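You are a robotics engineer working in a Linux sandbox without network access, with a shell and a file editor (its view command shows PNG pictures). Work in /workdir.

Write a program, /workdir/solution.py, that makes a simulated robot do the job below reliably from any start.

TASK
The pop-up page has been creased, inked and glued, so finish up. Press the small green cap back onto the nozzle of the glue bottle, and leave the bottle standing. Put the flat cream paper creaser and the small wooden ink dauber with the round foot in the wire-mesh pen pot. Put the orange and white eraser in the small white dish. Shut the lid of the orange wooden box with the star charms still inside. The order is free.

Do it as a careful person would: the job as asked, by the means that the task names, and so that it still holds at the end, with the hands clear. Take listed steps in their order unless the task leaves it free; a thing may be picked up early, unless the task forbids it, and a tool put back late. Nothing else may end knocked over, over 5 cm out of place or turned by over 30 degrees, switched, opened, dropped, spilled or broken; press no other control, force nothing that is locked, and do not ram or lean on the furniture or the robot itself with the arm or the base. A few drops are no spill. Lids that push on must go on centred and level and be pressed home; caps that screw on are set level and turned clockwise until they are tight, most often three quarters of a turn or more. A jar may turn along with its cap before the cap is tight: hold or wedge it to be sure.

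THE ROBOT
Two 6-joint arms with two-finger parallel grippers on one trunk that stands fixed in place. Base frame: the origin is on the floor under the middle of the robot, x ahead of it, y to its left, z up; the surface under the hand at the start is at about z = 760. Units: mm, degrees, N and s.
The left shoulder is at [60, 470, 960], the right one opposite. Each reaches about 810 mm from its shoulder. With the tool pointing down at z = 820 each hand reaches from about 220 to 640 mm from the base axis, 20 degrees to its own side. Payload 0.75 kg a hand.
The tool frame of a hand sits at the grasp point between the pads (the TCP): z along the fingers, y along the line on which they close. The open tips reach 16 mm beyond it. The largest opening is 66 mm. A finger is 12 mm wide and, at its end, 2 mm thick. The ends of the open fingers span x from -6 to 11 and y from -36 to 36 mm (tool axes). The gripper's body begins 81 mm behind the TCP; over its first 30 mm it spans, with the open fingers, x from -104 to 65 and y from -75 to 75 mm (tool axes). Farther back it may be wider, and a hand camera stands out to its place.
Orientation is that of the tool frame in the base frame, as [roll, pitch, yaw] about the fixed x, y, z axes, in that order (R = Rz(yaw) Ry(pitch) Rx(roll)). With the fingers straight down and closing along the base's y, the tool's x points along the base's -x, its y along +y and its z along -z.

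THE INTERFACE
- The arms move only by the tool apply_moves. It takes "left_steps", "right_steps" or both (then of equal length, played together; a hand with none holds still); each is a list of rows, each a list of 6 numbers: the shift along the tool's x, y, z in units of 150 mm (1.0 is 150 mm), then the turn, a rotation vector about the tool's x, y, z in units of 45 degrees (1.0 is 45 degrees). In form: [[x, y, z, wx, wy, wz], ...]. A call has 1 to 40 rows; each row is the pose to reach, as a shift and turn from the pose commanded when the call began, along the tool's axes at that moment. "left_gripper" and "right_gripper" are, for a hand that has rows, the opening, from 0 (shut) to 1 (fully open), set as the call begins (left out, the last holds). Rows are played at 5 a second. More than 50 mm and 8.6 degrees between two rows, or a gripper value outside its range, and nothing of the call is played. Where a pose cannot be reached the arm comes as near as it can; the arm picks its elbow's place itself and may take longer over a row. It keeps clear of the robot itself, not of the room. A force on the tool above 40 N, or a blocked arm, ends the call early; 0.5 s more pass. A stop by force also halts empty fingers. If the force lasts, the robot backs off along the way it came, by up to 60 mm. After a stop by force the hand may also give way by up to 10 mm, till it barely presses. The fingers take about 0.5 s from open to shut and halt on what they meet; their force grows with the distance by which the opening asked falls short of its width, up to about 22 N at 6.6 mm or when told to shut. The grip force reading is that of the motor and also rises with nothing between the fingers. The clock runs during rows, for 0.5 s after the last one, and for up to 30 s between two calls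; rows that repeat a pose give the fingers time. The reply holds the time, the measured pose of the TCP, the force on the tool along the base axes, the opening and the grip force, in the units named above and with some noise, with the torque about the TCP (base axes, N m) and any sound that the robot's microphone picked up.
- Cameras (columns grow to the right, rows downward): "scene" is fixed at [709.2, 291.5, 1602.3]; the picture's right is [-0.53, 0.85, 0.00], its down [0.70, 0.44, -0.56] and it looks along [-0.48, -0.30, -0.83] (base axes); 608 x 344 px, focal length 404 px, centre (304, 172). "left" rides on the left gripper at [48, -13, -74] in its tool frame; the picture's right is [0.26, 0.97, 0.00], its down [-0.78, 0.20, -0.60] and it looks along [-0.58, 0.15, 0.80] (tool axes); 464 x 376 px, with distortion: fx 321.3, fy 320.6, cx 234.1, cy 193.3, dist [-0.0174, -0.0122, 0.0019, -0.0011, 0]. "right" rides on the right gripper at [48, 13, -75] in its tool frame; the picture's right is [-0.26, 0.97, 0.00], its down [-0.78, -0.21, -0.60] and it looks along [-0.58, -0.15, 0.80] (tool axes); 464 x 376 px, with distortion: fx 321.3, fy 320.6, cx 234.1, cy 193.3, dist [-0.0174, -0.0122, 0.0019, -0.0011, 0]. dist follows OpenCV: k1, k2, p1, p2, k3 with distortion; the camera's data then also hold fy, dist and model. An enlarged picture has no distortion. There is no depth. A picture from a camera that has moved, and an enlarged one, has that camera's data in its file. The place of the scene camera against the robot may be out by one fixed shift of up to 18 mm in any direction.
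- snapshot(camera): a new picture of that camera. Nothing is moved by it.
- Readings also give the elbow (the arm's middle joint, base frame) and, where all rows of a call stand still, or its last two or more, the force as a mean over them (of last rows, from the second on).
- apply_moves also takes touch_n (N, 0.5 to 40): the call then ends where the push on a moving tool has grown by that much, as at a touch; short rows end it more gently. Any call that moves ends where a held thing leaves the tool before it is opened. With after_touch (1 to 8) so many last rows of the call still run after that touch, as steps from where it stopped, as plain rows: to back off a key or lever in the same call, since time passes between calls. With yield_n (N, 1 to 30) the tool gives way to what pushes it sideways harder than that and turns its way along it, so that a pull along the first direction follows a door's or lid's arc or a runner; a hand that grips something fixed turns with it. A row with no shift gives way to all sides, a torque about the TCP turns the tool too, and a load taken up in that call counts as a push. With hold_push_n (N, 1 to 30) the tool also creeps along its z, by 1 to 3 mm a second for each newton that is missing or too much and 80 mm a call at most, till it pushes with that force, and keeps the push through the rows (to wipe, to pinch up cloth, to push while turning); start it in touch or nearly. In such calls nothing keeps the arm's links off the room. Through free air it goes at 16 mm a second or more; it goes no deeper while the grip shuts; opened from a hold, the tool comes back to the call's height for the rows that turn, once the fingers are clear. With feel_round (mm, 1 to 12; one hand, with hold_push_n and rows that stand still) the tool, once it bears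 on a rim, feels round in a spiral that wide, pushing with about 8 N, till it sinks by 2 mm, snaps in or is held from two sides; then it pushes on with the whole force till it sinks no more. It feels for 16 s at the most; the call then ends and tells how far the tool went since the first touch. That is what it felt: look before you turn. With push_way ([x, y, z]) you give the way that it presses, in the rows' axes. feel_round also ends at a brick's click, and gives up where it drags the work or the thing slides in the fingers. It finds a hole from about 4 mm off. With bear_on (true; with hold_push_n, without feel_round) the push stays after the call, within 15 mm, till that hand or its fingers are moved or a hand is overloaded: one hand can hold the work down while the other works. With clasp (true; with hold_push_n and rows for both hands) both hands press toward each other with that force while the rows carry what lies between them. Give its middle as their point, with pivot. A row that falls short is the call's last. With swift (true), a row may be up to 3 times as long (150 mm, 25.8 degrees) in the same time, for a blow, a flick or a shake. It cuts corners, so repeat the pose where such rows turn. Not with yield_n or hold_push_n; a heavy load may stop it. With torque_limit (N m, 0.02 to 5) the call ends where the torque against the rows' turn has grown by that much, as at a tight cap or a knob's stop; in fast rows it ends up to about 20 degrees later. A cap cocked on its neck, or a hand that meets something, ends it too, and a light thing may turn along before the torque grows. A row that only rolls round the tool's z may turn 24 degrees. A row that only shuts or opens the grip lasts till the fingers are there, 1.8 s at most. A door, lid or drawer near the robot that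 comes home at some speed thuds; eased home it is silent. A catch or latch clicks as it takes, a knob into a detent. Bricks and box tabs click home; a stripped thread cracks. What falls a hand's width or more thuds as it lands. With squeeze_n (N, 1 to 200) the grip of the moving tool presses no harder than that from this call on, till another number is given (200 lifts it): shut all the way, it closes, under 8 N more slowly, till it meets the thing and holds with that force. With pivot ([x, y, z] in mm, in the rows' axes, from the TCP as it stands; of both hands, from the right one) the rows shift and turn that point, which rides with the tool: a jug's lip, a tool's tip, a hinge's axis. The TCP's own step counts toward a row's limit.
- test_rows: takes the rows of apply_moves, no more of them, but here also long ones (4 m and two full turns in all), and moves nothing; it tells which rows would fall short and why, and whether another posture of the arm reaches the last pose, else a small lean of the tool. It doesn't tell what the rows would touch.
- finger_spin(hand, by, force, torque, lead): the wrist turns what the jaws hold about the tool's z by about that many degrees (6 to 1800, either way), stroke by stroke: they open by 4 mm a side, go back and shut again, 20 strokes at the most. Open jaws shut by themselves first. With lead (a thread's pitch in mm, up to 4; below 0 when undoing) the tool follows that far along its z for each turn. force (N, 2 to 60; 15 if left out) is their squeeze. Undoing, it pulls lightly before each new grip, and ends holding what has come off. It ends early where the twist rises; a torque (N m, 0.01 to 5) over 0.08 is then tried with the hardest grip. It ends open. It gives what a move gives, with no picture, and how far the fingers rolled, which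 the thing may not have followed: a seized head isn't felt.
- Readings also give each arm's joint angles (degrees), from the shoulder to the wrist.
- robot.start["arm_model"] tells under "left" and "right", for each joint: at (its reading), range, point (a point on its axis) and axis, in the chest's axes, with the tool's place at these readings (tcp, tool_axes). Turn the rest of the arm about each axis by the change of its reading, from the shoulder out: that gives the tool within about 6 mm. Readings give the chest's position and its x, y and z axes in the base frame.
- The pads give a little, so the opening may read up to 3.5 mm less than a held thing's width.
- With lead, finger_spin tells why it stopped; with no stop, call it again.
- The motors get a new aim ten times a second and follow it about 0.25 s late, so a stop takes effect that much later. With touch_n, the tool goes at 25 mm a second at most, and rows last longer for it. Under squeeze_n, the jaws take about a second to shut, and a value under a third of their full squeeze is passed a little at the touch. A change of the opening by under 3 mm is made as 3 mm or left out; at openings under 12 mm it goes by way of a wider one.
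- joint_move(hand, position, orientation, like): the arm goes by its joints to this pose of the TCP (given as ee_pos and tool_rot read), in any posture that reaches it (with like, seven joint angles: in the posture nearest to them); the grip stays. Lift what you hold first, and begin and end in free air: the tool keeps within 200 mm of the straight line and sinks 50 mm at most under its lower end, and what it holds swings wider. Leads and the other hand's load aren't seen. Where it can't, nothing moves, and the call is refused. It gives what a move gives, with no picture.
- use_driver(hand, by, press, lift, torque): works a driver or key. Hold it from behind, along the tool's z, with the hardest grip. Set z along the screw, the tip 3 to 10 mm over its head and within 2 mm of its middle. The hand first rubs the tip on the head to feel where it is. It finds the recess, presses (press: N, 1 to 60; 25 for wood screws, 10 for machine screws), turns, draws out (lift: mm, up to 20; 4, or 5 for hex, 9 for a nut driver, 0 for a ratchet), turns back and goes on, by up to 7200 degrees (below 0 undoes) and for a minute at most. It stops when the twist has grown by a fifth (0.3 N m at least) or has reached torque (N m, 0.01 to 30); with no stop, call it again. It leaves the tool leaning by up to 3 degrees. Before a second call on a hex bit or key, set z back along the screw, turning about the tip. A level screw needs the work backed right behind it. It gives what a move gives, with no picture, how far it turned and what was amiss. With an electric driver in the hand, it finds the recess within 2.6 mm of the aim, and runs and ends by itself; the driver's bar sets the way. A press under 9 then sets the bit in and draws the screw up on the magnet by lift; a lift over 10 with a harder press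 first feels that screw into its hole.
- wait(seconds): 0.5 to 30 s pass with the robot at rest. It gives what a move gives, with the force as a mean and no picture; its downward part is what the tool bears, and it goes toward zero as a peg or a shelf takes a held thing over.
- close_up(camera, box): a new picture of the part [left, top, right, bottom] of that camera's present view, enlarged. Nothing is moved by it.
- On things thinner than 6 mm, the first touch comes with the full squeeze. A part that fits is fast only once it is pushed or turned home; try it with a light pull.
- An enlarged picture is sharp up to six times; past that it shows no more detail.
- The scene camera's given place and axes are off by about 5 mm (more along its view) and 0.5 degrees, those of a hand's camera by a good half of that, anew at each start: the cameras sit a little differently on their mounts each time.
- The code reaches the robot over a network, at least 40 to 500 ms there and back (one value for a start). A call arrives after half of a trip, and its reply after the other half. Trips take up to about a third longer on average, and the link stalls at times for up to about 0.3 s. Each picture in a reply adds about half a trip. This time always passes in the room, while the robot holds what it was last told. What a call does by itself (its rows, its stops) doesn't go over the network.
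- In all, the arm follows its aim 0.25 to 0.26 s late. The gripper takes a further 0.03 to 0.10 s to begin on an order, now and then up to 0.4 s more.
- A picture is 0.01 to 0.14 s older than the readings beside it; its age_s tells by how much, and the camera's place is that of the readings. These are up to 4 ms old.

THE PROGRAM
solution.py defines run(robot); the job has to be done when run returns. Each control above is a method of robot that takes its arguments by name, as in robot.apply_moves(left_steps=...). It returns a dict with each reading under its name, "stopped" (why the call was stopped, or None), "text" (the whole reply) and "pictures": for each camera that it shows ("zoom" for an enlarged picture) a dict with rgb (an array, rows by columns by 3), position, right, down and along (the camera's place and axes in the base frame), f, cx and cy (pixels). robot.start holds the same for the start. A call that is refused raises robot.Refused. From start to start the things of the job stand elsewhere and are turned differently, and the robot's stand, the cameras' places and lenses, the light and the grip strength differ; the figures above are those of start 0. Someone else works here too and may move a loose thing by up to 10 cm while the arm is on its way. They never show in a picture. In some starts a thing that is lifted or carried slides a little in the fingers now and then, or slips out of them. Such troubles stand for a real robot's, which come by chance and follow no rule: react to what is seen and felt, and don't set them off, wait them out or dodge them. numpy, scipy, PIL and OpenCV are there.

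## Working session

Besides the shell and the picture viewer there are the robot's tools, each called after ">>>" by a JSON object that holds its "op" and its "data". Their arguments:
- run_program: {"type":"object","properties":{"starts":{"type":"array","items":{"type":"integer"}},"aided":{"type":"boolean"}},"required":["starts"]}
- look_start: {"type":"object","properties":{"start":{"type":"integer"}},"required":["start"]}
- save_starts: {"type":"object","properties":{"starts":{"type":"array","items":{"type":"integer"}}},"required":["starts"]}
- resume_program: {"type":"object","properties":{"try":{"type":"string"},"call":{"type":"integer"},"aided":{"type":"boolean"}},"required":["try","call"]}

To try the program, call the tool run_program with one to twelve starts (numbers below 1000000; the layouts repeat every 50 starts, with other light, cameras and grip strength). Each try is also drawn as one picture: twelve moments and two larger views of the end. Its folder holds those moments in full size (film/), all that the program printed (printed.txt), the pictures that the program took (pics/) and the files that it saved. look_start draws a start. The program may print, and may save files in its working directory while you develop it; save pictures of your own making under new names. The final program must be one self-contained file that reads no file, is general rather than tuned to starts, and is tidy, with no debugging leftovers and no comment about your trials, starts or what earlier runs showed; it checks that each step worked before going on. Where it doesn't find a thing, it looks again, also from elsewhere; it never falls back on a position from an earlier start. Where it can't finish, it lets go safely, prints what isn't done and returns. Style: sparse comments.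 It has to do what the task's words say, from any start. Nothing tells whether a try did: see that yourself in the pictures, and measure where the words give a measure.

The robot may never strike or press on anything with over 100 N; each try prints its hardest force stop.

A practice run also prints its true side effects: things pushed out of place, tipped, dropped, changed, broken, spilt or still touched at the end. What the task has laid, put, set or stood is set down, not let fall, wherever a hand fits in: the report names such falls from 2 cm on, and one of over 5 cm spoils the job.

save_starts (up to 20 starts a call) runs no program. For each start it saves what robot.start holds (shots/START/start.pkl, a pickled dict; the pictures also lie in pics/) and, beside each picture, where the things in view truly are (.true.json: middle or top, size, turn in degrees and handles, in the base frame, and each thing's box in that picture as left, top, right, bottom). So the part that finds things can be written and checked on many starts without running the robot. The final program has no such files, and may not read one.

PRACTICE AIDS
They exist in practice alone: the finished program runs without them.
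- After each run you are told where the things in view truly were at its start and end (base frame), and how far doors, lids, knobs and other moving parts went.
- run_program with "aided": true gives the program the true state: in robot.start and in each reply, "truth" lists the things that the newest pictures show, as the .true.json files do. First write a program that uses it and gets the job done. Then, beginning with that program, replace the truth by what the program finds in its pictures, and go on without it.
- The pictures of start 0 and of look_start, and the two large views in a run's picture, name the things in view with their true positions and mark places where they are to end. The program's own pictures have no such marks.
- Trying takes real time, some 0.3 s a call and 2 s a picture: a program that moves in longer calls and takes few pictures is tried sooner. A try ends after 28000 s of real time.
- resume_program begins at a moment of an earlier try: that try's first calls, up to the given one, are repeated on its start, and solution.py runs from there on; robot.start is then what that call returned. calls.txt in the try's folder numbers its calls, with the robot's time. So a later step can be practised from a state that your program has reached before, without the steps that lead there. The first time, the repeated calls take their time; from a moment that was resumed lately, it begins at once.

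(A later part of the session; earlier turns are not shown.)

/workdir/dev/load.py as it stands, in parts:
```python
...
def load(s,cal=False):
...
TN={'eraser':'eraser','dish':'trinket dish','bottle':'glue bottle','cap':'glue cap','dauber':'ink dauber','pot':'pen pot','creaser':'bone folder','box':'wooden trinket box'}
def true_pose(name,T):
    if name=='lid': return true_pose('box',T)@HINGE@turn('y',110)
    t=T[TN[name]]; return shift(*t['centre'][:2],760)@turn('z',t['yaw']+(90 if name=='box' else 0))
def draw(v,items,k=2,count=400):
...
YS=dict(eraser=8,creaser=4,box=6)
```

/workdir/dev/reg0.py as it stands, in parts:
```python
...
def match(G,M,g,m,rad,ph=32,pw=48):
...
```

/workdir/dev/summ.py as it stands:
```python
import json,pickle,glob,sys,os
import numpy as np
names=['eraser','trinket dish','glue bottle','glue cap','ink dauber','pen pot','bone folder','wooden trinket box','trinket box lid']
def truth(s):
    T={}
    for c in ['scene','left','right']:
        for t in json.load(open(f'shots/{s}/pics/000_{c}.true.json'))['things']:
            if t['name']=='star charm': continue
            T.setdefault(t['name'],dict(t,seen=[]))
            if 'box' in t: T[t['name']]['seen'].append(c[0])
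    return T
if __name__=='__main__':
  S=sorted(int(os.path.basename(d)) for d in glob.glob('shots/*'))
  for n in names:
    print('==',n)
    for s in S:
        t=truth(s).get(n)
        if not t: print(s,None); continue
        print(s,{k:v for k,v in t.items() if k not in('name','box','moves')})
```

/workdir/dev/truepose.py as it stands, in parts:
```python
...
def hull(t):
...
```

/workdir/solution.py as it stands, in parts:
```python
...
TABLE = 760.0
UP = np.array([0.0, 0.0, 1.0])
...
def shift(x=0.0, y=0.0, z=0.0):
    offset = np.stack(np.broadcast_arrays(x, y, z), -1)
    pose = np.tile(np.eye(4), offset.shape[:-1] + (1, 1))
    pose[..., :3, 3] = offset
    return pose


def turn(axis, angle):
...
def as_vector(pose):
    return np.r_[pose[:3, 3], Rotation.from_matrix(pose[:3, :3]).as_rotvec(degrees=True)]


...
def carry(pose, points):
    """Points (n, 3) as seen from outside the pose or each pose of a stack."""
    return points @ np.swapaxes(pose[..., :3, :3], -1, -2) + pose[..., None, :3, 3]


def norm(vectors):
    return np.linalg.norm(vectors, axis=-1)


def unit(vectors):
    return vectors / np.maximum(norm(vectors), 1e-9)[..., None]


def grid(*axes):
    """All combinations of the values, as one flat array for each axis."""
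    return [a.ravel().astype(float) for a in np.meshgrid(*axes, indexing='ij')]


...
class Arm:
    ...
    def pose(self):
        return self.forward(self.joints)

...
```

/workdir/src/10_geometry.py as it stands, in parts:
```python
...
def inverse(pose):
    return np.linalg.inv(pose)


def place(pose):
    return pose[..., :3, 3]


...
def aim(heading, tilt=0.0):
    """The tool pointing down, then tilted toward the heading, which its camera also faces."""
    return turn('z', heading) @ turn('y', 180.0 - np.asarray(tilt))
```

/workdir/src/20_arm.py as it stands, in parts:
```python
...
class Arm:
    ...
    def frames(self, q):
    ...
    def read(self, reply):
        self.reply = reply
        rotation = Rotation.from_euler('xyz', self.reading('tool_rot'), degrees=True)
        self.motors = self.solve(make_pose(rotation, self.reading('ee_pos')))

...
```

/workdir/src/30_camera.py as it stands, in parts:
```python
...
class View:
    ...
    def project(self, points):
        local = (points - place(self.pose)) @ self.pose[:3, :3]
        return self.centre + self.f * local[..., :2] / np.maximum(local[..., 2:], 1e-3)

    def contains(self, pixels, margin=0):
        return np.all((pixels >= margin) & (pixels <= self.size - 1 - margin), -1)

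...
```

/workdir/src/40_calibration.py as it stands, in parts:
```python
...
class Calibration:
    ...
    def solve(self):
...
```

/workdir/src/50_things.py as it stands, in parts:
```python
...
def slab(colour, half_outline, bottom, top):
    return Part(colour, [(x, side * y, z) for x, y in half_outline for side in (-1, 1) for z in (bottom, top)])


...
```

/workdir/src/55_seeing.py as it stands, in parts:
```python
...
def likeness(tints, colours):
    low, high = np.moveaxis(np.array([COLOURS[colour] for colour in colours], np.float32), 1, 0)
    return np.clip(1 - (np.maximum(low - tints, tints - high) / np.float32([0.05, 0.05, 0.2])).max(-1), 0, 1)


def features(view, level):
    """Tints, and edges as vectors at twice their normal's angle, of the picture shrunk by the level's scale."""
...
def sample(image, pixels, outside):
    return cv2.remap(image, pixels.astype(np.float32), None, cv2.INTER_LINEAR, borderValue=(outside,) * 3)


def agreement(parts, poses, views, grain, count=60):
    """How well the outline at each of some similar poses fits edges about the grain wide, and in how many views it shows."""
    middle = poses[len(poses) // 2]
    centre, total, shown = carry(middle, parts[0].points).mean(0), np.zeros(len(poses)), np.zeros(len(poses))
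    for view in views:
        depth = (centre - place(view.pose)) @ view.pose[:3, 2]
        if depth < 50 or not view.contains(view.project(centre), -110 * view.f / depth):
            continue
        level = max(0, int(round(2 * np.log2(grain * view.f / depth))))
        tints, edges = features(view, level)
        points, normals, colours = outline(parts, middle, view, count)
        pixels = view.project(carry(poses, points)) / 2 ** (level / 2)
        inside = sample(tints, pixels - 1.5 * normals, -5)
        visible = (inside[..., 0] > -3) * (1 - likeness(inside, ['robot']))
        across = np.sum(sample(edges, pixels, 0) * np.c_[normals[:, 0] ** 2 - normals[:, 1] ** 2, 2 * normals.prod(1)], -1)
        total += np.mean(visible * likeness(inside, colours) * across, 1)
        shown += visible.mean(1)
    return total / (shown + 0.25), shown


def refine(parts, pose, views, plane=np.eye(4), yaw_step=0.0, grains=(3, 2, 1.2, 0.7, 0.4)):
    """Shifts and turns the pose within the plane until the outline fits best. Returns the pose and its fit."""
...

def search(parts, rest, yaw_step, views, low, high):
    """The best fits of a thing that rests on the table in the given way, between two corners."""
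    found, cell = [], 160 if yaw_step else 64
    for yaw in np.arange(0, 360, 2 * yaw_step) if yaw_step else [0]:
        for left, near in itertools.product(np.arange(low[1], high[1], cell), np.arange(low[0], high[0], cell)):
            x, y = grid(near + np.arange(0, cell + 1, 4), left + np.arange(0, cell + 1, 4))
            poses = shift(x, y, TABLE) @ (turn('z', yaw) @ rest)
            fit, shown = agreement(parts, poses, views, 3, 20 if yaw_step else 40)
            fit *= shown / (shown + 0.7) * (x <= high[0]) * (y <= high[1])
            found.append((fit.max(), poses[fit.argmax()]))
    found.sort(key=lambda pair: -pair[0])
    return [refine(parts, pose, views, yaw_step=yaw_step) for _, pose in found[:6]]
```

View /workdir/dev/m.png

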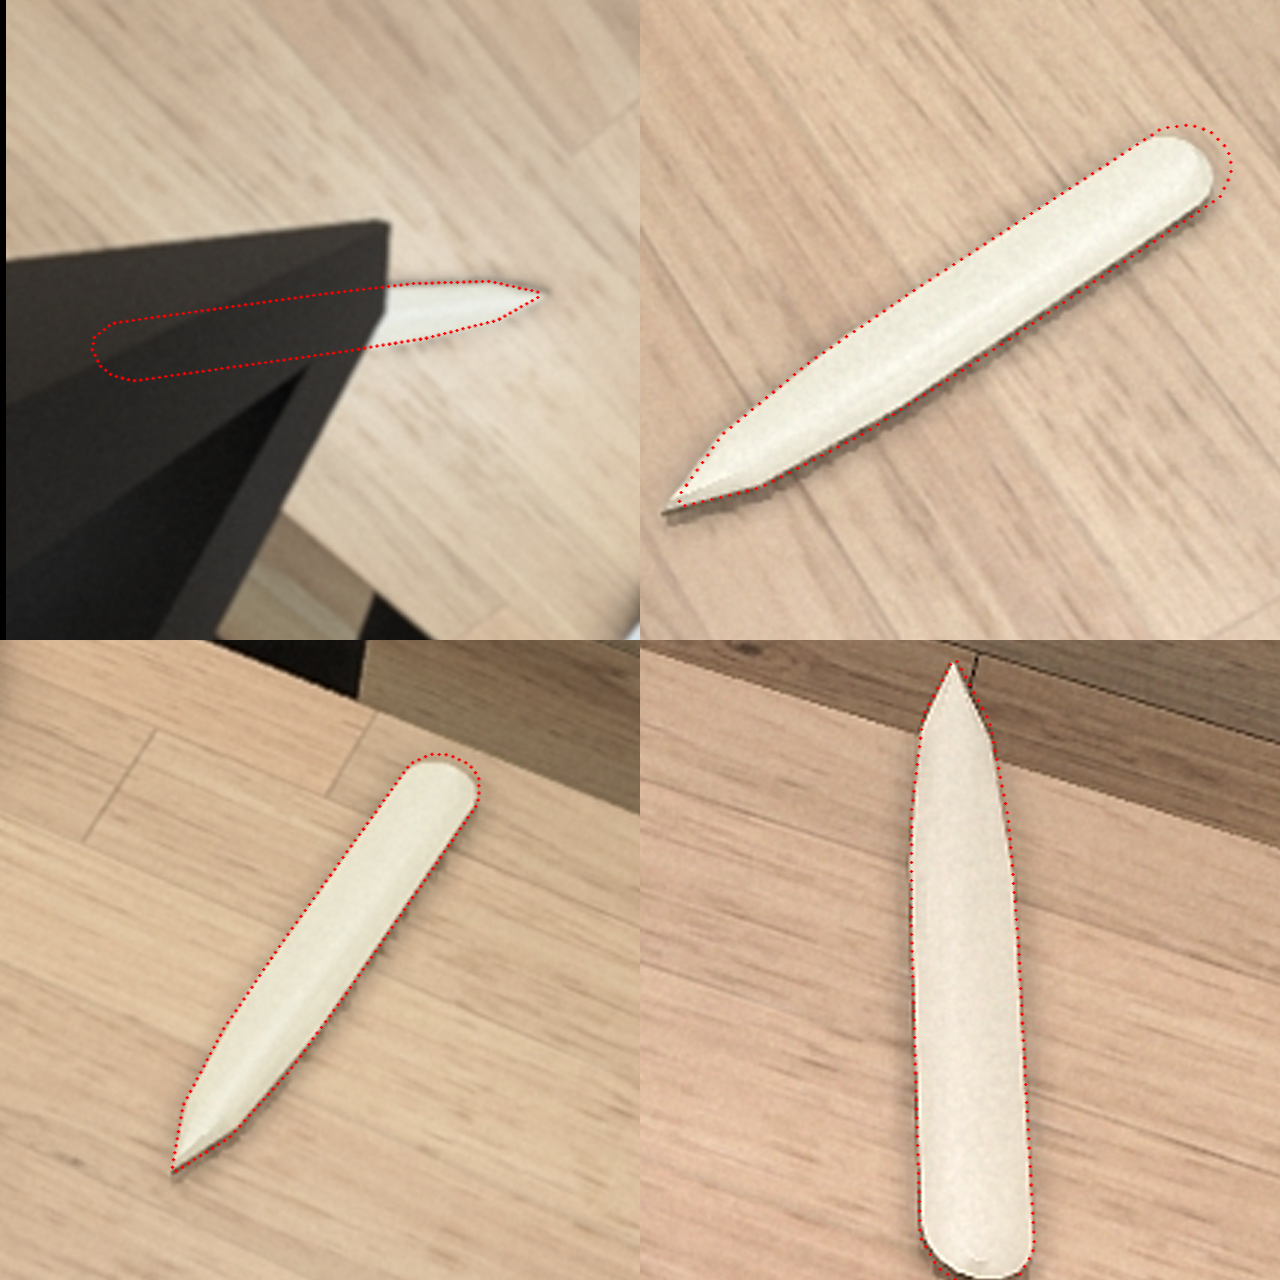

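```bash
cd /workdir; cat > dev/shape4.py <<'E'
exec(open('/workdir/dev/load.py').read())
D=[]
for s in (0,1,2,4,5,6,7,9,11):
    L,arms,scene,hand,low,tips=load(s,True); T=truth(s); G=pickle.load(open('dev/gauge_%d.pkl'%s,'rb')); V=scene[1:]+hand
    p0=G@true_pose('creaser',T); p,f=refine(PARTS['creaser'],p0,V,yaw_step=4); d=inverse(p0)@p; d[0,3]=0
    V=[v for v in V if v.contains(v.project(place(p)),0)]
    for v in V: features(v,0); features(v,1)
    D.append((p0@d,V))
x=np.array([-75.5,-60,6,-35,9,9.7,67,9.8,73,7,75,3,1.5,4.5])
def mk(x): return [slab('cream',[(x[0],.3),(x[1],x[2]),(x[3],x[4]),(-5,x[5]),(x[6],x[7]),(x[8],x[9]),(x[10],x[11])],x[12],x[13])]
f=lambda x:np.mean([agreement(mk(x),p[None],V,0.5,200)[0][0] for p,V in D])
best=f(x); print(best)
for st in (1,.5,.5,.25):
    for k in range(len(x)):
        for sg in (1,-1):
            while True:
                y=x.copy(); y[k]+=sg*st*(3 if k in(1,3,6) else 1); g=f(y)
                if g>best: best,x=g,y
                else: break
    print(best,x.round(2).tolist(),flush=True)
E
export OMP_NUM_THREADS=1 OPENBLAS_NUM_THREADS=1; python dev/shape4.py
```

```text
0.6509809754630036
0.704244694533598 [-71.5, -57.0, 6.0, -32.0, 9.0, 9.7, 67.0, 9.8, 72.0, 7.0, 75.0, 3.0, 3.5, 4.5]
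0.7248901830476355 [-73.0, -58.5, 6.5, -33.5, 9.0, 10.2, 67.0, 9.8, 72.5, 7.0, 74.5, 3.0, 4.0, 4.5]
0.7270723378205513 [-73.0, -57.0, 6.5, -35.0, 9.0, 10.2, 68.5, 9.8, 72.5, 7.0, 75.0, 3.0, 4.0, 4.5]
0.7296372136713319 [-73.0, -57.75, 6.5, -35.0, 9.0, 10.2, 67.75, 10.05, 72.5, 7.0, 75.0, 2.75, 4.0, 4.25]
```

```bash
cd /workdir; cat > src/50_things.py <<'E'
# ---------------------------------------------------------------- things

class Part:
    """A convex piece of a thing as the cameras see it. A thing's origin is the middle of its foot."""

    def __init__(self, colour, points, opaque=True):
        self.colour, self.points, self.opaque = colour, np.array(points, float), opaque


def turned(colour, *profile, opaque=True):
    angles = np.radians(np.arange(0, 360, 10))
    return Part(colour, [(r * np.cos(a), r * np.sin(a), z) for r, z in profile for a in angles], opaque)


def slab(colour, half_outline, bottom, top):
    return Part(colour, [(x, side * y, z) for x, y in half_outline for side in (-1, 1) for z in (bottom, top)])


class Block:
    """A piece of a thing as the hands have to keep clear of it."""

    def __init__(self, low, high, pose=np.eye(4)):
        self.low, self.high, self.pose = np.float32(low), np.float32(high), pose

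    def coordinates(self, points):
        return carry(inverse(self.pose), points)

    def distance(self, points):
        local = self.coordinates(points)
        beyond = np.maximum(self.low - local, local - self.high)
        return norm(np.maximum(beyond, 0)) + np.minimum(beyond.max(-1), 0)

    def surface(self):
        return np.transpose(grid(*(np.linspace(a, b, int((b - a) / 14) + 2) for a, b in zip(self.low, self.high))))


class Ring(Block):
    def __init__(self, radii, heights):
        super().__init__([radii[0] or -radii[1], heights[0]], [radii[1], heights[1]])

    def coordinates(self, points):
        return np.c_[norm(points[:, :2]), points[:, 2]]

    def surface(self):
        angle, z = grid(np.radians(np.arange(0, 360, 45)), np.linspace(self.low[1], self.high[1], 3))
        return np.c_[self.high[0] * np.cos(angle), self.high[0] * np.sin(angle), z]


class Thing:
    """Grips lie on the line between two points, across which the thing is so wide. Rests are ways it may lie."""

    def __init__(self, name, parts, solids, grips=None, width=0.0, rests=()):
        self.name, self.parts, self.solids, self.width = name, parts, solids, width
        self.grips = None if grips is None else np.array(grips, float)
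        self.rests = [self.resting(rest) for rest in (np.eye(4), *rests)]
        self.pose, self.rest = None, self.rests[0]

    @property
    def points(self):
        return np.vstack([part.points for part in self.parts])

    @property
    def middle(self):
        return carry(self.pose, self.points).mean(0)

    @property
    def size(self):
        return np.ptp(self.points, axis=0).max()

    def resting(self, orientation):
        """The pose so oriented with its middle over the origin and its lowest point at no height."""
        points = carry(orientation, np.vstack([solid.surface() for solid in self.solids]))
        return shift(*-(points.min(0) + points.max(0))[:2] / 2, -points[:, 2].min()) @ orientation

    def yaw_step(self, pose):
        """A turn that is just noticeable, or none where a round thing stands."""
        return 0.0 if isinstance(self.solids[0], Ring) and abs(pose[2, 2]) > 0.9 else min(600 / self.size, 15)


class Box(Thing):
    HINGE, LID = shift(35.5, 0, 28), slab('orange', [(-70, 50), (0, 50)], 0, 5)

    def __init__(self):
        super().__init__('box', [slab('orange', [(-35, 48), (-33, 50), (33, 50), (35, 48)], 0, 28)],
                         [Block([-35, -50, 0], [35, 50, 28])])
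        self.angle = None

    def set_lid(self, angle):
        lid, self.angle = self.HINGE @ turn('y', angle), angle
        self.parts[1:] = [Part('orange', carry(lid, self.LID.points))]
        self.solids[1:] = [Block([-72, -50, 0], [0, 50, 5], lid)]


def make_things():
    return [
        Thing('cap', [turned('green', (6.4, 0), (4.2, 20.3))], [Ring((0, 6.4), (0, 2)), Ring((0, 4.4), (2, 20.3))],
              [(0, 0, 11), (0, 0, 13)], 11, [turn('y', 96)]),
        Thing('bottle', [turned('pale', (17, 0), (19, 3), (19, 19)), turned('green', (19, 19), (19, 28.5)),
                         turned('pale', (19, 28.5), (19, 87.5)), turned('green', (19, 87.5), (19, 98.5)),
                         turned('pale', (19, 98.5), (19, 113), (12.7, 129)),
                         turned('green', (12.7, 129), (12.7, 141.3), (11.2, 142.8)), turned('pale', (4, 145), (1.4, 170))],
              [Ring((0, 19), (0, 122)), Ring((0, 13), (122, 144)), Ring((0, 4), (144, 172))]),
        Thing('dauber', [turned('wooden', (6.5, 14), (11.7, 47), (11, 64)), turned('wooden', (11, 64), opaque=False),
                         turned('wooden', (16, 6), (16, 14)), turned('pale', (15.5, 0), (15.5, 6))],
              [Ring((0, 16), (0, 14)), Ring((0, 11.5), (14, 66))], [(0, 0, 54), (0, 0, 60)], 23, [turn('y', 95)]),
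        Thing('pot', [turned('mesh', (41, 0), (41, 10), opaque=False), turned('mesh', (41, 10), opaque=False),
                      turned('mesh', (41, 98), opaque=False), turned('mesh', (38, 98), opaque=False)],
              [Ring((38, 41.5), (0, 98))]),
        Thing('dish', [turned('white', (33, 0), (49.5, 23), (49.5, 25))], [Ring((37, 43), (0, 13)), Ring((42, 50), (13, 25))]),
        Thing('eraser', [slab('orange', [(-29.5, 11.2), (8.5, 11.2)], 0, 12), slab('white', [(8.5, 10.5), (31, 10.5)], 0, 12)],
              [Block([-31, -11, 0], [31, 11, 12])], [(-10, 0, 6), (4, 0, 6)], 22, [turn('x', 90)]),
        Thing('creaser', [slab('cream', [(-74, 0.3), (-58, 6.5), (-35, 9), (-5, 10.1), (67.5, 10), (72.5, 7), (75, 3)], 3.5, 4.3)],
              [Block([-58, -10, 0], [75, 10, 6]), Block([-75, -3, 1], [-58, 3, 5])], [(-45, 0, 3), (62, 0, 3)], 20),
        Box(),
    ]


E
python - <<'E'
p='/workdir/src/55_seeing.py'; s=open(p).read()
old=open('/workdir/solution.py').read()
a=old.index('def outline(') if 'def outline(' in old else None
outline='''def outline(parts, pose, view, count):
    """About so many points along the parts' visible outlines, with their outward directions in the picture."""
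    hulls = []
    for part in sorted(parts, key=lambda part: norm(carry(pose, part.points).mean(0) - place(view.pose))):
        pixels = view.project(carry(pose, part.points))
        ring = cv2.convexHull(pixels.astype(np.float32), returnPoints=False).ravel()
        sides = np.roll(pixels[ring], -1, 0) - pixels[ring]
        hulls.append((part, part.points[ring], pixels[ring], unit(sides[:, ::-1] * [1, -1]), np.r_[0, np.cumsum(norm(sides))]))
    spacing, found = sum(hull[-1][-1] for hull in hulls) / count, []
    for k, (part, corners, _, normals, lengths) in enumerate(hulls):
        marks = np.interp(np.arange(spacing / 2, lengths[-1], spacing), lengths, np.arange(len(lengths)))
        side, along = marks.astype(int), marks[:, None] % 1
        points = corners[side] * (1 - along) + np.roll(corners, -1, 0)[side] * along
        pixels, shown = view.project(carry(pose, points)), np.ones(len(points), bool)
        for nearer, _, its_pixels, its_normals, _ in hulls[:k]:
            if nearer.opaque:
                shown &= np.sum((pixels[:, None] - its_pixels) * its_normals, -1).max(1) > 0.5
        found.append((points[shown], normals[side][shown], np.full(shown.sum(), part.colour)))
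    return [np.concatenate(column) for column in zip(*found)]


'''
s=s.replace('def agreement(',outline+'def agreement(')
s=s[:s.index('def search(')]+'''def has_colour(colour, points, views):
    """Which points have the colour in a fair share of the views that show them."""
    votes, shown = np.zeros(len(points)), np.zeros(len(points))
    for view in views:
        tints = sample(features(view, 2)[0], view.project(points)[None] / 2, -5)[0]
        visible = (tints[:, 0] > -3) * (1 - likeness(tints, ['robot']))
        votes, shown = votes + visible * likeness(tints, [colour]), shown + visible
    return votes > 0.3 * shown + 0.01


def search(thing, rest, views, low, high, height=TABLE):
    """The pose and fit of the best match for a thing that rests in the given way between two corners."""
    yaw_step, found = thing.yaw_step(rest), []
    spots = np.transpose(grid(np.arange(low[0], high[0], 4), np.arange(low[1], high[1], 4), [height]))
    if yaw_step:
        spots = spots[has_colour(thing.parts[0].colour, spots + UP * carry(rest, thing.parts[0].points)[:, 2].mean(), views)]
    cells = (spots[:, :2] - low) // (160 if yaw_step else 64) @ [1, 100]
    for cell in np.unique(cells):
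        own = spots[cells == cell]
        near = sorted((view for view in views if view.contains(view.project(own), 10).mean() > 0.3),
                      key=lambda view: norm(own.mean(0) - place(view.pose)) / view.f)
        for yaw in np.arange(0, 360, 2 * yaw_step) if yaw_step else [0]:
            poses = shift(*own.T) @ (turn('z', yaw) @ rest)
            fit, shown = agreement(thing.parts, poses, near[:4 if yaw_step else 8], 3, 24 if yaw_step else 40)
            fit *= shown / (shown + 0.7)
            found.append((fit.max(), poses[fit.argmax()]))
    found.sort(key=lambda pair: -pair[0])
    matches = [refine(thing.parts, pose, views, yaw_step=yaw_step) for fit, pose in found[:6] if fit > 0.5 * found[0][0]]
    return max(matches, key=lambda match: match[1], default=(None, 0.0))


'''
open(p,'w').write(s)
p='/workdir/dev/load.py'; s=open(p).read()
s=s.replace("    if name=='lid': return true_pose('box',T)@HINGE@turn('y',110)\n","")
s+="\nTH={t.name:t for t in make_things()}; PARTS={n:t.parts for n,t in TH.items()}\n"
open(p,'w').write(s)
E
cat > dev/det2.py <<'E'
exec(open('/workdir/dev/load.py').read())
TH['box'].set_lid(110)
for s in map(int,sys.argv[2:]):
    L,arms,scene,hand,low,tips=load(s,True); T=truth(s); V=scene[1:]+hand; G=pickle.load(open('dev/gauge_%d.pkl'%s,'rb')); o=[]; t0=time.time()
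    for n in (TN if sys.argv[1]=='all' else sys.argv[1].split(',')):
        p0=G@true_pose(n,T)
        p,f=search(TH[n],TH[n].rests[0],V,(230,-340),(560,420))
        d=as_vector(inverse(p0)@p)
        o.append('%s %s %.2f'%(n[:3],' '.join('%4.1f'%x for x in (d[[0,1,5]] if n in YS else (place(p)-place(p0))[:2])),f))
    print(s,'|'.join(o),'%.0fs'%(time.time()-t0),flush=True)
E
export OMP_NUM_THREADS=1 OPENBLAS_NUM_THREADS=1; (python dev/det2.py all 0 1 2 3 4 5 > /tmp/a.txt 2>&1 & python dev/det2.py all 6 7 8 9 10 11 > /tmp/b.txt 2>&1; wait); cat /tmp/a.txt /tmp/b.txt
```

```text
0 era  0.1  0.2 -0.6 0.47|dis  0.2  0.2 0.68|bot -0.0 -1.6 0.40|cap  1.0 -0.3 0.40|dau  0.7 -0.4 0.39|pot -0.1 -0.5 0.52|cre  1.1 -0.3  0.1 0.67|box  0.2 -1.2 -0.3 0.46 17s
1 era  0.9  0.4 -0.3 0.48|dis  0.8  1.5 0.65|bot  0.1 -0.1 0.37|cap  0.6 -0.5 0.36|dau  3.1 -0.8 0.38|pot  1.3 -0.1 0.52|cre -3.1  0.4 -0.1 0.70|box  0.4 -0.1 -0.5 0.38 16s
2 era  0.1  0.0  0.2 0.50|dis  0.3  0.3 0.69|bot  0.0 -0.3 0.41|cap  0.2 -0.4 0.53|dau  1.0 -0.7 0.38|pot  0.4 -0.1 0.51|cre -0.3  0.0 -0.3 0.74|box -0.8  0.3 -0.5 0.39 17s
3 era -0.9  0.4  0.8 0.37|dis  0.5 -0.2 0.54|bot -0.1  0.9 0.32|cap -0.7 -0.0 0.33|dau -0.9 -2.5 0.30|pot -0.2 -1.7 0.45|cre  2.4  1.8  0.3 0.50|box  1.3  0.7  1.1 0.36 17s
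4 era -1.5 -0.7  0.7 0.45|dis  0.1 -0.1 0.65|bot -0.7  0.1 0.34|cap -0.3  0.1 0.44|dau -0.3 -1.5 0.32|pot -0.3 -0.9 0.52|cre  1.3 -0.1  0.5 0.75|box  1.5 -2.0  2.0 0.37 16s
5 era -0.4 -0.0 -0.4 0.49|dis  0.1 -0.1 0.64|bot -0.1 -0.5 0.42|cap  0.0  0.1 0.67|dau -0.2  0.1 0.37|pot -0.1  0.1 0.52|cre -0.4  0.4  0.4 0.74|box -0.4 -0.1 -0.3 0.43 16s
6 era  0.2 -0.1  0.2 0.50|dis -0.4 -0.2 0.69|bot  0.2 -0.9 0.35|cap  0.4  0.2 0.22|dau  0.3  0.2 0.35|pot  0.0 -0.2 0.50|cre  0.6  0.1 -0.1 0.73|box -0.6 -1.1  0.6 0.38 16s
7 era  0.0 -0.3  0.3 0.48|dis -0.0  0.2 0.70|bot  0.2 -0.3 0.44|cap  0.2 -0.0 0.50|dau  0.5  0.5 0.37|pot  0.1  0.2 0.51|cre  0.6 -0.1  0.0 0.76|box -0.2 -0.8  0.2 0.48 16s
8 era  0.0 -0.3 -0.0 0.51|dis  0.2  0.3 0.63|bot  0.2  0.1 0.43|cap  0.3 -0.4 0.48|dau  1.8 -1.3 0.39|pot  0.7 -1.4 0.52|cre -0.2  0.5  0.0 0.65|box -1.1 -0.1  0.4 0.46 18s
9 era  0.1 -0.2 -0.4 0.49|dis  0.1  0.0 0.65|bot -0.4 -0.7 0.37|cap  0.3 -0.1 0.54|dau  0.0 -0.7 0.38|pot  0.0 -0.4 0.56|cre  0.2 -0.3 -0.1 0.74|box -0.6  0.3 -1.0 0.37 17s
10 era -0.7  0.2 -0.8 0.49|dis  0.3  1.0 0.67|bot  0.5 -0.0 0.39|cap -0.0 -0.4 0.50|dau  3.0  0.2 0.40|pot  1.2 -0.0 0.48|cre -1.7  1.0 -0.7 0.73|box -1.9 -0.8 -0.7 0.48 16s
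11 era  0.0  0.1  0.7 0.48|dis -0.2 -0.1 0.70|bot  0.4 -0.6 0.34|cap -0.1 -0.3 0.44|dau  0.1 -0.2 0.39|pot -0.1 -0.4 0.53|cre  0.0 -0.2 -0.3 0.78|box -0.2 -0.4 -0.2 0.40 14s
```

```bash
cd /workdir
cat > src/60_planning.py <<'E'
# ---------------------------------------------------------------- planning

SAFE_HEIGHT = TABLE + 195
WRIST_REACH = 594.0
FINGERTIPS = np.array([3.5, 0.0, 16.0])
IMPOSSIBLE = 100.0


def hand_spheres(arm, opening):
    """Rows of x, y, z and radius that fill the gripper."""
    z = np.array([15.2, 12, 8, 3, -3, -10, -18, -27, -37, -48, -60, -70])
    knots = [-16, 0, 20, 40, 60]
    inner, outer = (16 - z) * 0.096, np.interp(-z, knots, [1.5, 7.5, 16, 24, 27.5])
    back, front = np.interp(-z, knots, [-1.5, -6, -14, -21, -27]), np.interp(-z, knots, [8.5, 11, 15, 19, 29])
    radius = (outer - inner) / 2
    fingers = [np.c_[x, side * (opening / 2 + inner + radius), z, radius]
               for side in (-1, 1) for x in (back + radius, (back + front) / 2, front - radius)]
    body = [grid([-5, 5], np.linspace(-62, 62, 7), [-92], [18]), grid([-92, -70, -45], [-7, 7], [-121], [23]),
            grid([30, 42, 54], [-13 * arm.sign], [-87], [16]), grid([0], [0], [-115, -140, -170, -200], [37])]
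    return np.vstack(fingers + [np.transpose(spheres) for spheres in body])


def thing_spheres(thing):
    points = np.vstack([solid.surface() for solid in thing.solids])
    return np.c_[points, np.zeros(len(points))]


def lowest(poses, spheres):
    return (carry(poses, spheres[:, :3])[..., 2] - spheres[:, 3]).min(-1)


def set_on(poses, spheres, height):
    return shift(z=height - lowest(poses, spheres)) @ poses


def moved(poses, offsets):
    return shift(*np.moveaxis(offsets, -1, 0)) @ poses


def lifted(arm, poses, bottom):
    """Poses raised until their bottom is above everything on the table, and drawn in as far as the reach needs."""
    poses = shift(z=np.maximum(SAFE_HEIGHT - bottom, 0)) @ poses
    wrist = place(poses) - arm.lengths[2] * poses[..., :3, 2] - arm.shoulder
    level = wrist * [1, 1, 0]
    excess = norm(level) - np.sqrt(np.maximum(WRIST_REACH ** 2 - wrist[..., 2] ** 2, 0))
    return moved(poses, -unit(level) * np.maximum(excess, 0)[..., None])


def gap_to(thing, centres, radii):
    """For each row of spheres, the smallest distance to the thing, up to 25 mm."""
    extent, gaps = thing_spheres(thing)[:, :3] @ thing.pose[:3, :3].T + place(thing.pose), np.full(centres.shape[:2], 25.0)
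    near = np.ones(gaps.shape, bool)
    for k in range(3):
        near &= (centres[..., k] + radii > extent[:, k].min() - 20) & (centres[..., k] - radii < extent[:, k].max() + 20)
    local = carry(inverse(thing.pose), centres[near])
    gaps[near] = np.min([solid.distance(local) for solid in thing.solids], 0) - np.broadcast_to(radii, near.shape)[near]
    return gaps.min(1)


def shortfall(value, wanted, needed):
    return (np.maximum(wanted - value, 0) / (wanted - needed)) ** 2 * 10 + IMPOSSIBLE * (value < needed)


def risk(arm, ways, opening, obstacles, load=None):
    """The cost of passing near obstacles and joint limits on each way, a row of poses.

    The load is a thing with its pose in the hand, for each way.
    """
    joints = arm.solve(ways)
    wrist = place(ways) - arm.lengths[2] * ways[..., :3, 2]
    leeway = np.minimum(arm.leeway(joints), (WRIST_REACH + 7 - norm(wrist - arm.shoulder)) / 2).min(1)
    leeway -= np.maximum(np.abs(np.diff(joints, axis=1)).max((1, 2)) - 45, 0)
    cost, fit = shortfall(leeway, 9, 0), leeway >= 0
    cost[~fit] += 10 * IMPOSSIBLE
    if fit.any():
        hand, elbow = hand_spheres(arm, opening), place(arm.frames(joints[fit])[2])
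        forearm = wrist[fit][..., None, :] + (elbow - wrist[fit])[..., None, :] * np.linspace(0.15, 1, 6)[:, None]
        centres, radii = [carry(ways[fit], hand[:, :3]), forearm], [hand[:, 3], np.full(6, 40)]
        cost[fit] += shortfall(lowest(ways[fit], hand[hand[:, 2] < -30]).min(1) - TABLE, 15, 3)
        if load:
            points = thing_spheres(load[0])
            centres.append(carry(ways[fit] @ np.broadcast_to(load[1], ways[:, 0].shape)[fit][:, None], points[:, :3]))
            radii.append(points[:, 3])
        centres = np.concatenate(centres, 2).reshape(fit.sum(), -1, 3).astype(np.float32)
        radii = np.tile(np.concatenate(radii), ways.shape[1]).astype(np.float32)
        for thing in obstacles:
            cost[fit] += shortfall(gap_to(thing, centres, radii), 14, 1.5)
    return cost


def way_out(arm, contact, step, spheres_bottom):
    """Rows of poses from each contact, along its step, and on to a safe height."""
    standoff = moved(contact, step)
    hover = lifted(arm, standoff, spheres_bottom + step[..., 2])
    onward = place(hover) - place(standoff)
    return np.stack([moved(contact, step * share) for share in (0, 0.2, 0.45, 0.7)]
                    + [moved(standoff, onward * share) for share in (0, 0.25, 0.5, 1)], -3)


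def optimise(cost, low, high, seed=0):
    """The cheapest row of numbers found between the bounds, and its cost."""
    random, spans = np.random.default_rng(seed), np.subtract(high, low)
    tried = random.uniform(low, high, (2500, len(low)))
    costs = cost(tried)
    for spread in 0.25 * 0.75 ** np.arange(10):
        parents = tried[random.choice(np.argsort(costs)[:40], 250)]
        children = np.clip(parents + random.normal(0, spread * spans, parents.shape) * (random.random(parents.shape) < 0.5), low, high)
        tried, costs = np.vstack([tried, children]), np.r_[costs, cost(children)]
    return tried[costs.argmin()], costs.min()


def tilt_of(poses):
    return np.degrees(np.arccos(np.clip(-poses[..., 2, 2], -1, 1)))


class Grasps:
    """Pinches across a thing, by heading, tilt, sideways lean and place along the thing."""

    LOW, HIGH = [-180, -60, -8, 0], [180, 60, 8, 1]

    def __init__(self, arm, thing, obstacles):
        self.arm, self.thing, self.obstacles = arm, thing, obstacles
        self.opening = thing.width + 20

    def poses(self, numbers):
        heading, tilt, lean, along = numbers.T
        start, end = carry(self.thing.pose, self.thing.grips)
        axis = unit(end - start)
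        if abs(axis[2]) < 0.7:
            heading = np.degrees(np.arctan2(axis[1], axis[0])) + 180 * (heading > 0)
        tool = aim(heading, tilt) @ turn('x', lean) @ shift(*[0, 0, 3] - FINGERTIPS)
        tool = moved(tool, start + along[:, None] * (end - start))
        floor = lowest(self.thing.pose, thing_spheres(self.thing)) + 0.5
        return shift(z=np.maximum(floor - lowest(tool, hand_spheres(self.arm, self.thing.width)), 0)) @ tool

    def ways(self, poses):
        return way_out(self.arm, poses, -55 * poses[..., :3, 2], lowest(poses, hand_spheres(self.arm, self.opening)))

    def cost(self, numbers):
        poses = self.poses(numbers)
        return (risk(self.arm, self.ways(poses), self.opening, self.obstacles)
                + (numbers[:, 1] / 25) ** 2 + (numbers[:, 2] / 2.5) ** 2)


class Goal:
    """Places for a thing. A subclass gives the bounds of its numbers and the thing's poses with their costs."""

    DEPTH, RELEASE = 40.0, 12.0

    def __init__(self, thing, target):
        self.thing, self.target = thing, target

    def direction(self, poses):
        return np.broadcast_to(UP, place(poses).shape)

    def ways(self, arm, poses, in_hand):
        tools = poses @ inverse(in_hand)
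        bottom = np.minimum(lowest(tools, hand_spheres(arm, self.thing.width)), lowest(poses, thing_spheres(self.thing)))
        return way_out(arm, tools, self.DEPTH * self.direction(poses), bottom)

    def cost(self, arm, numbers, in_hand, obstacles):
        poses, preference = self.poses(numbers)
        ways = self.ways(arm, poses, in_hand)
        return (risk(arm, ways, self.thing.width + self.RELEASE, obstacles, (self.thing, in_hand))
                + preference + (tilt_of(ways[:, 0]) / 30) ** 2)


class InDish(Goal):
    LOW, HIGH = [-180, -25], [180, 25]
    FLOOR = 4.0

    def poses(self, numbers):
        yaw, pitch = numbers.T
        poses = shift(*place(self.target.pose)) @ turn('z', yaw) @ turn('y', pitch) @ self.thing.rest
        return set_on(poses, thing_spheres(self.thing), self.target.pose[2, 3] + self.FLOOR + 1), (pitch / 6) ** 2


class StandingInPot(Goal):
    LOW, HIGH = [-180, -10, -20, -20, 1], [180, 10, 20, 20, 12]
    DEPTH, RELEASE, FLOOR = 112.0, 5.0, 3.0

    def poses(self, numbers):
        yaw, lean, x, y, drop = numbers.T
        poses = shift(x, y) @ shift(*place(self.target.pose)) @ turn('z', yaw) @ turn('y', lean)
        return set_on(poses, thing_spheres(self.thing), self.target.pose[2, 3] + self.FLOOR + drop), (lean / 3) ** 2 + (drop / 4) ** 2


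class LeaningInPot(Goal):
    LOW, HIGH = [-180, -25, -32, -32, -1], [180, 25, 32, 32, 1]
    DEPTH, FLOOR = 120.0, 3.0

    def direction(self, poses):
        return poses[..., :3, 0] * np.sign(poses[..., 2:3, 0])

    def poses(self, numbers):
        yaw, lean, x, y, end = numbers.T
        end = np.where(end > 0, 1, -1)
        poses = shift(x, y) @ shift(*place(self.target.pose)) @ turn('z', yaw) @ turn('y', lean - 90 * end) @ shift(75 * end, 0, -3)
        return set_on(poses, thing_spheres(self.thing), self.target.pose[2, 3] + self.FLOOR + 3), 1.0 * (end < 0)


class OnNozzle(Goal):
    LOW, HIGH = [-180], [180]
    DEPTH, SEAT = 32.0, 151.0

    def poses(self, numbers):
        return shift(*place(self.target.pose) + self.SEAT * UP) @ turn('z', numbers[:, 0]), 0.0


E
cat > dev/plan1.py <<'E'
exec(open('/workdir/dev/load.py').read())
L,arms,scene,hand,low,tips=load(0,True)
for s in map(int,sys.argv[1:]):
    T=truth(s); TH={t.name:t for t in make_things()}
    try:
        for n in TN: TH[n].pose=true_pose(n,T)
    except KeyError: continue
    TH['box'].set_lid(0); o=[]; t0=time.time()
    for n,G,tg in (('eraser',InDish,'dish'),('cap',OnNozzle,'bottle'),('dauber',StandingInPot,'pot'),('creaser',LeaningInPot,'pot')):
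        th=TH[n]; obs=[t for t in TH.values() if t is not th]; goal=G(th,TH[tg]); R=[]
        for arm in arms:
            g=Grasps(arm,th,obs)
            def cost(u): return g.cost(u[:,:4])+goal.cost(arm,u[:,4:],inverse(g.poses(u[:,:4]))@th.pose,[t for t in obs if not (n=='cap' and t.name=='bottle')])
            u,c=optimise(cost,g.LOW+goal.LOW,g.HIGH+goal.HIGH); R.append((c,arm.side,u,g))
        c,side,u,g=min(R,key=lambda r:r[0]); p=goal.poses(u[None,4:])[0][0]; tool=p@inverse(th.pose)@g.poses(u[None,:4])[0]; th.pose=p
        o.append('%s %s c%.0f t%.0f/%.0f %s'%(n[:3],side[0],c,u[1],tilt_of(tool),('a%.1f '%u[3] if n=='creaser' else '')+' '.join('%.0f'%x for x in u[5:])))
    print(s,' | '.join(o),'%.0fs'%(time.time()-t0),flush=True)
E
export OMP_NUM_THREADS=1 OPENBLAS_NUM_THREADS=1; (python dev/plan1.py 0 1 2 3 4 5 > /tmp/a.txt 2>&1 & python dev/plan1.py 6 7 8 9 10 11 > /tmp/b.txt 2>&1; wait); cat /tmp/a.txt /tmp/b.txt
```

```text
0 era l c6 t-2/2 -0 | cap r c3 t-31/31  | dau l c5 t8/6 -2 -1 -1 4 | cre l c12 t-32/58 a0.2 0 20 16 -1 6s
1 era r c6 t-6/6 0 | cap l c2 t-30/30  | dau l c5 t5/6 0 2 -1 5 | cre l c9 t-35/55 a0.8 1 -25 8 1 6s
2 era r c6 t8/8 -1 | cap r c4 t-36/36  | dau l c9 t16/17 2 2 -7 8 | cre l c7 t34/53 a0.7 3 -7 23 1 5s
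3 era r c6 t0/0 0 | cap r c10 t9/9  | dau l c8 t14/16 -2 9 -8 7 | cre l c6 t-33/55 a0.8 3 -21 6 1 6s
4 era r c6 t4/4 0 | cap r c0 t10/10  | dau l c4 t2/2 -1 0 -0 5 | cre l c11 t-33/53 a1.0 5 -27 -5 0 5s
5 era r c7 t13/13 -1 | cap r c0 t-9/9  | dau l c4 t6/5 -1 1 -0 4 | cre l c9 t34/51 a0.8 5 -26 7 1 6s
6 era r c6 t-8/7 0 | cap r c2 t17/17  | dau l c14 t25/25 0 10 -5 11 | cre l c5 t34/51 a1.0 5 -22 3 0 5s
7 era r c6 t3/2 -0 | cap r c3 t-32/32  | dau l c8 t22/23 1 12 -10 3 | cre l c5 t29/55 a0.8 7 -8 20 0 5s
8 era r c6 t8/8 -0 | cap r c2 t-27/27  | dau l c11 t30/30 -2 6 -16 5 | cre l c4 t35/45 a1.0 10 -8 21 0 6s
9 era r c10 t17/17 -1 | cap r c0 t10/10  | dau l c6 t17/17 0 10 -3 5 | cre l c5 t-38/46 a0.7 5 -22 4 1 6s
10 era r c6 t0/0 -0 | cap r c1 t-21/21  | dau l c4 t-0/1 -1 -2 2 4 | cre l c9 t40/50 a0.7 -0 22 -9 1 6s
11 era r c6 t-6/6 -0 | cap r c1 t17/17  | dau l c9 t9/9 0 5 -1 3 | cre l c7 t37/48 a0.8 5 -25 -3 1 5s
```

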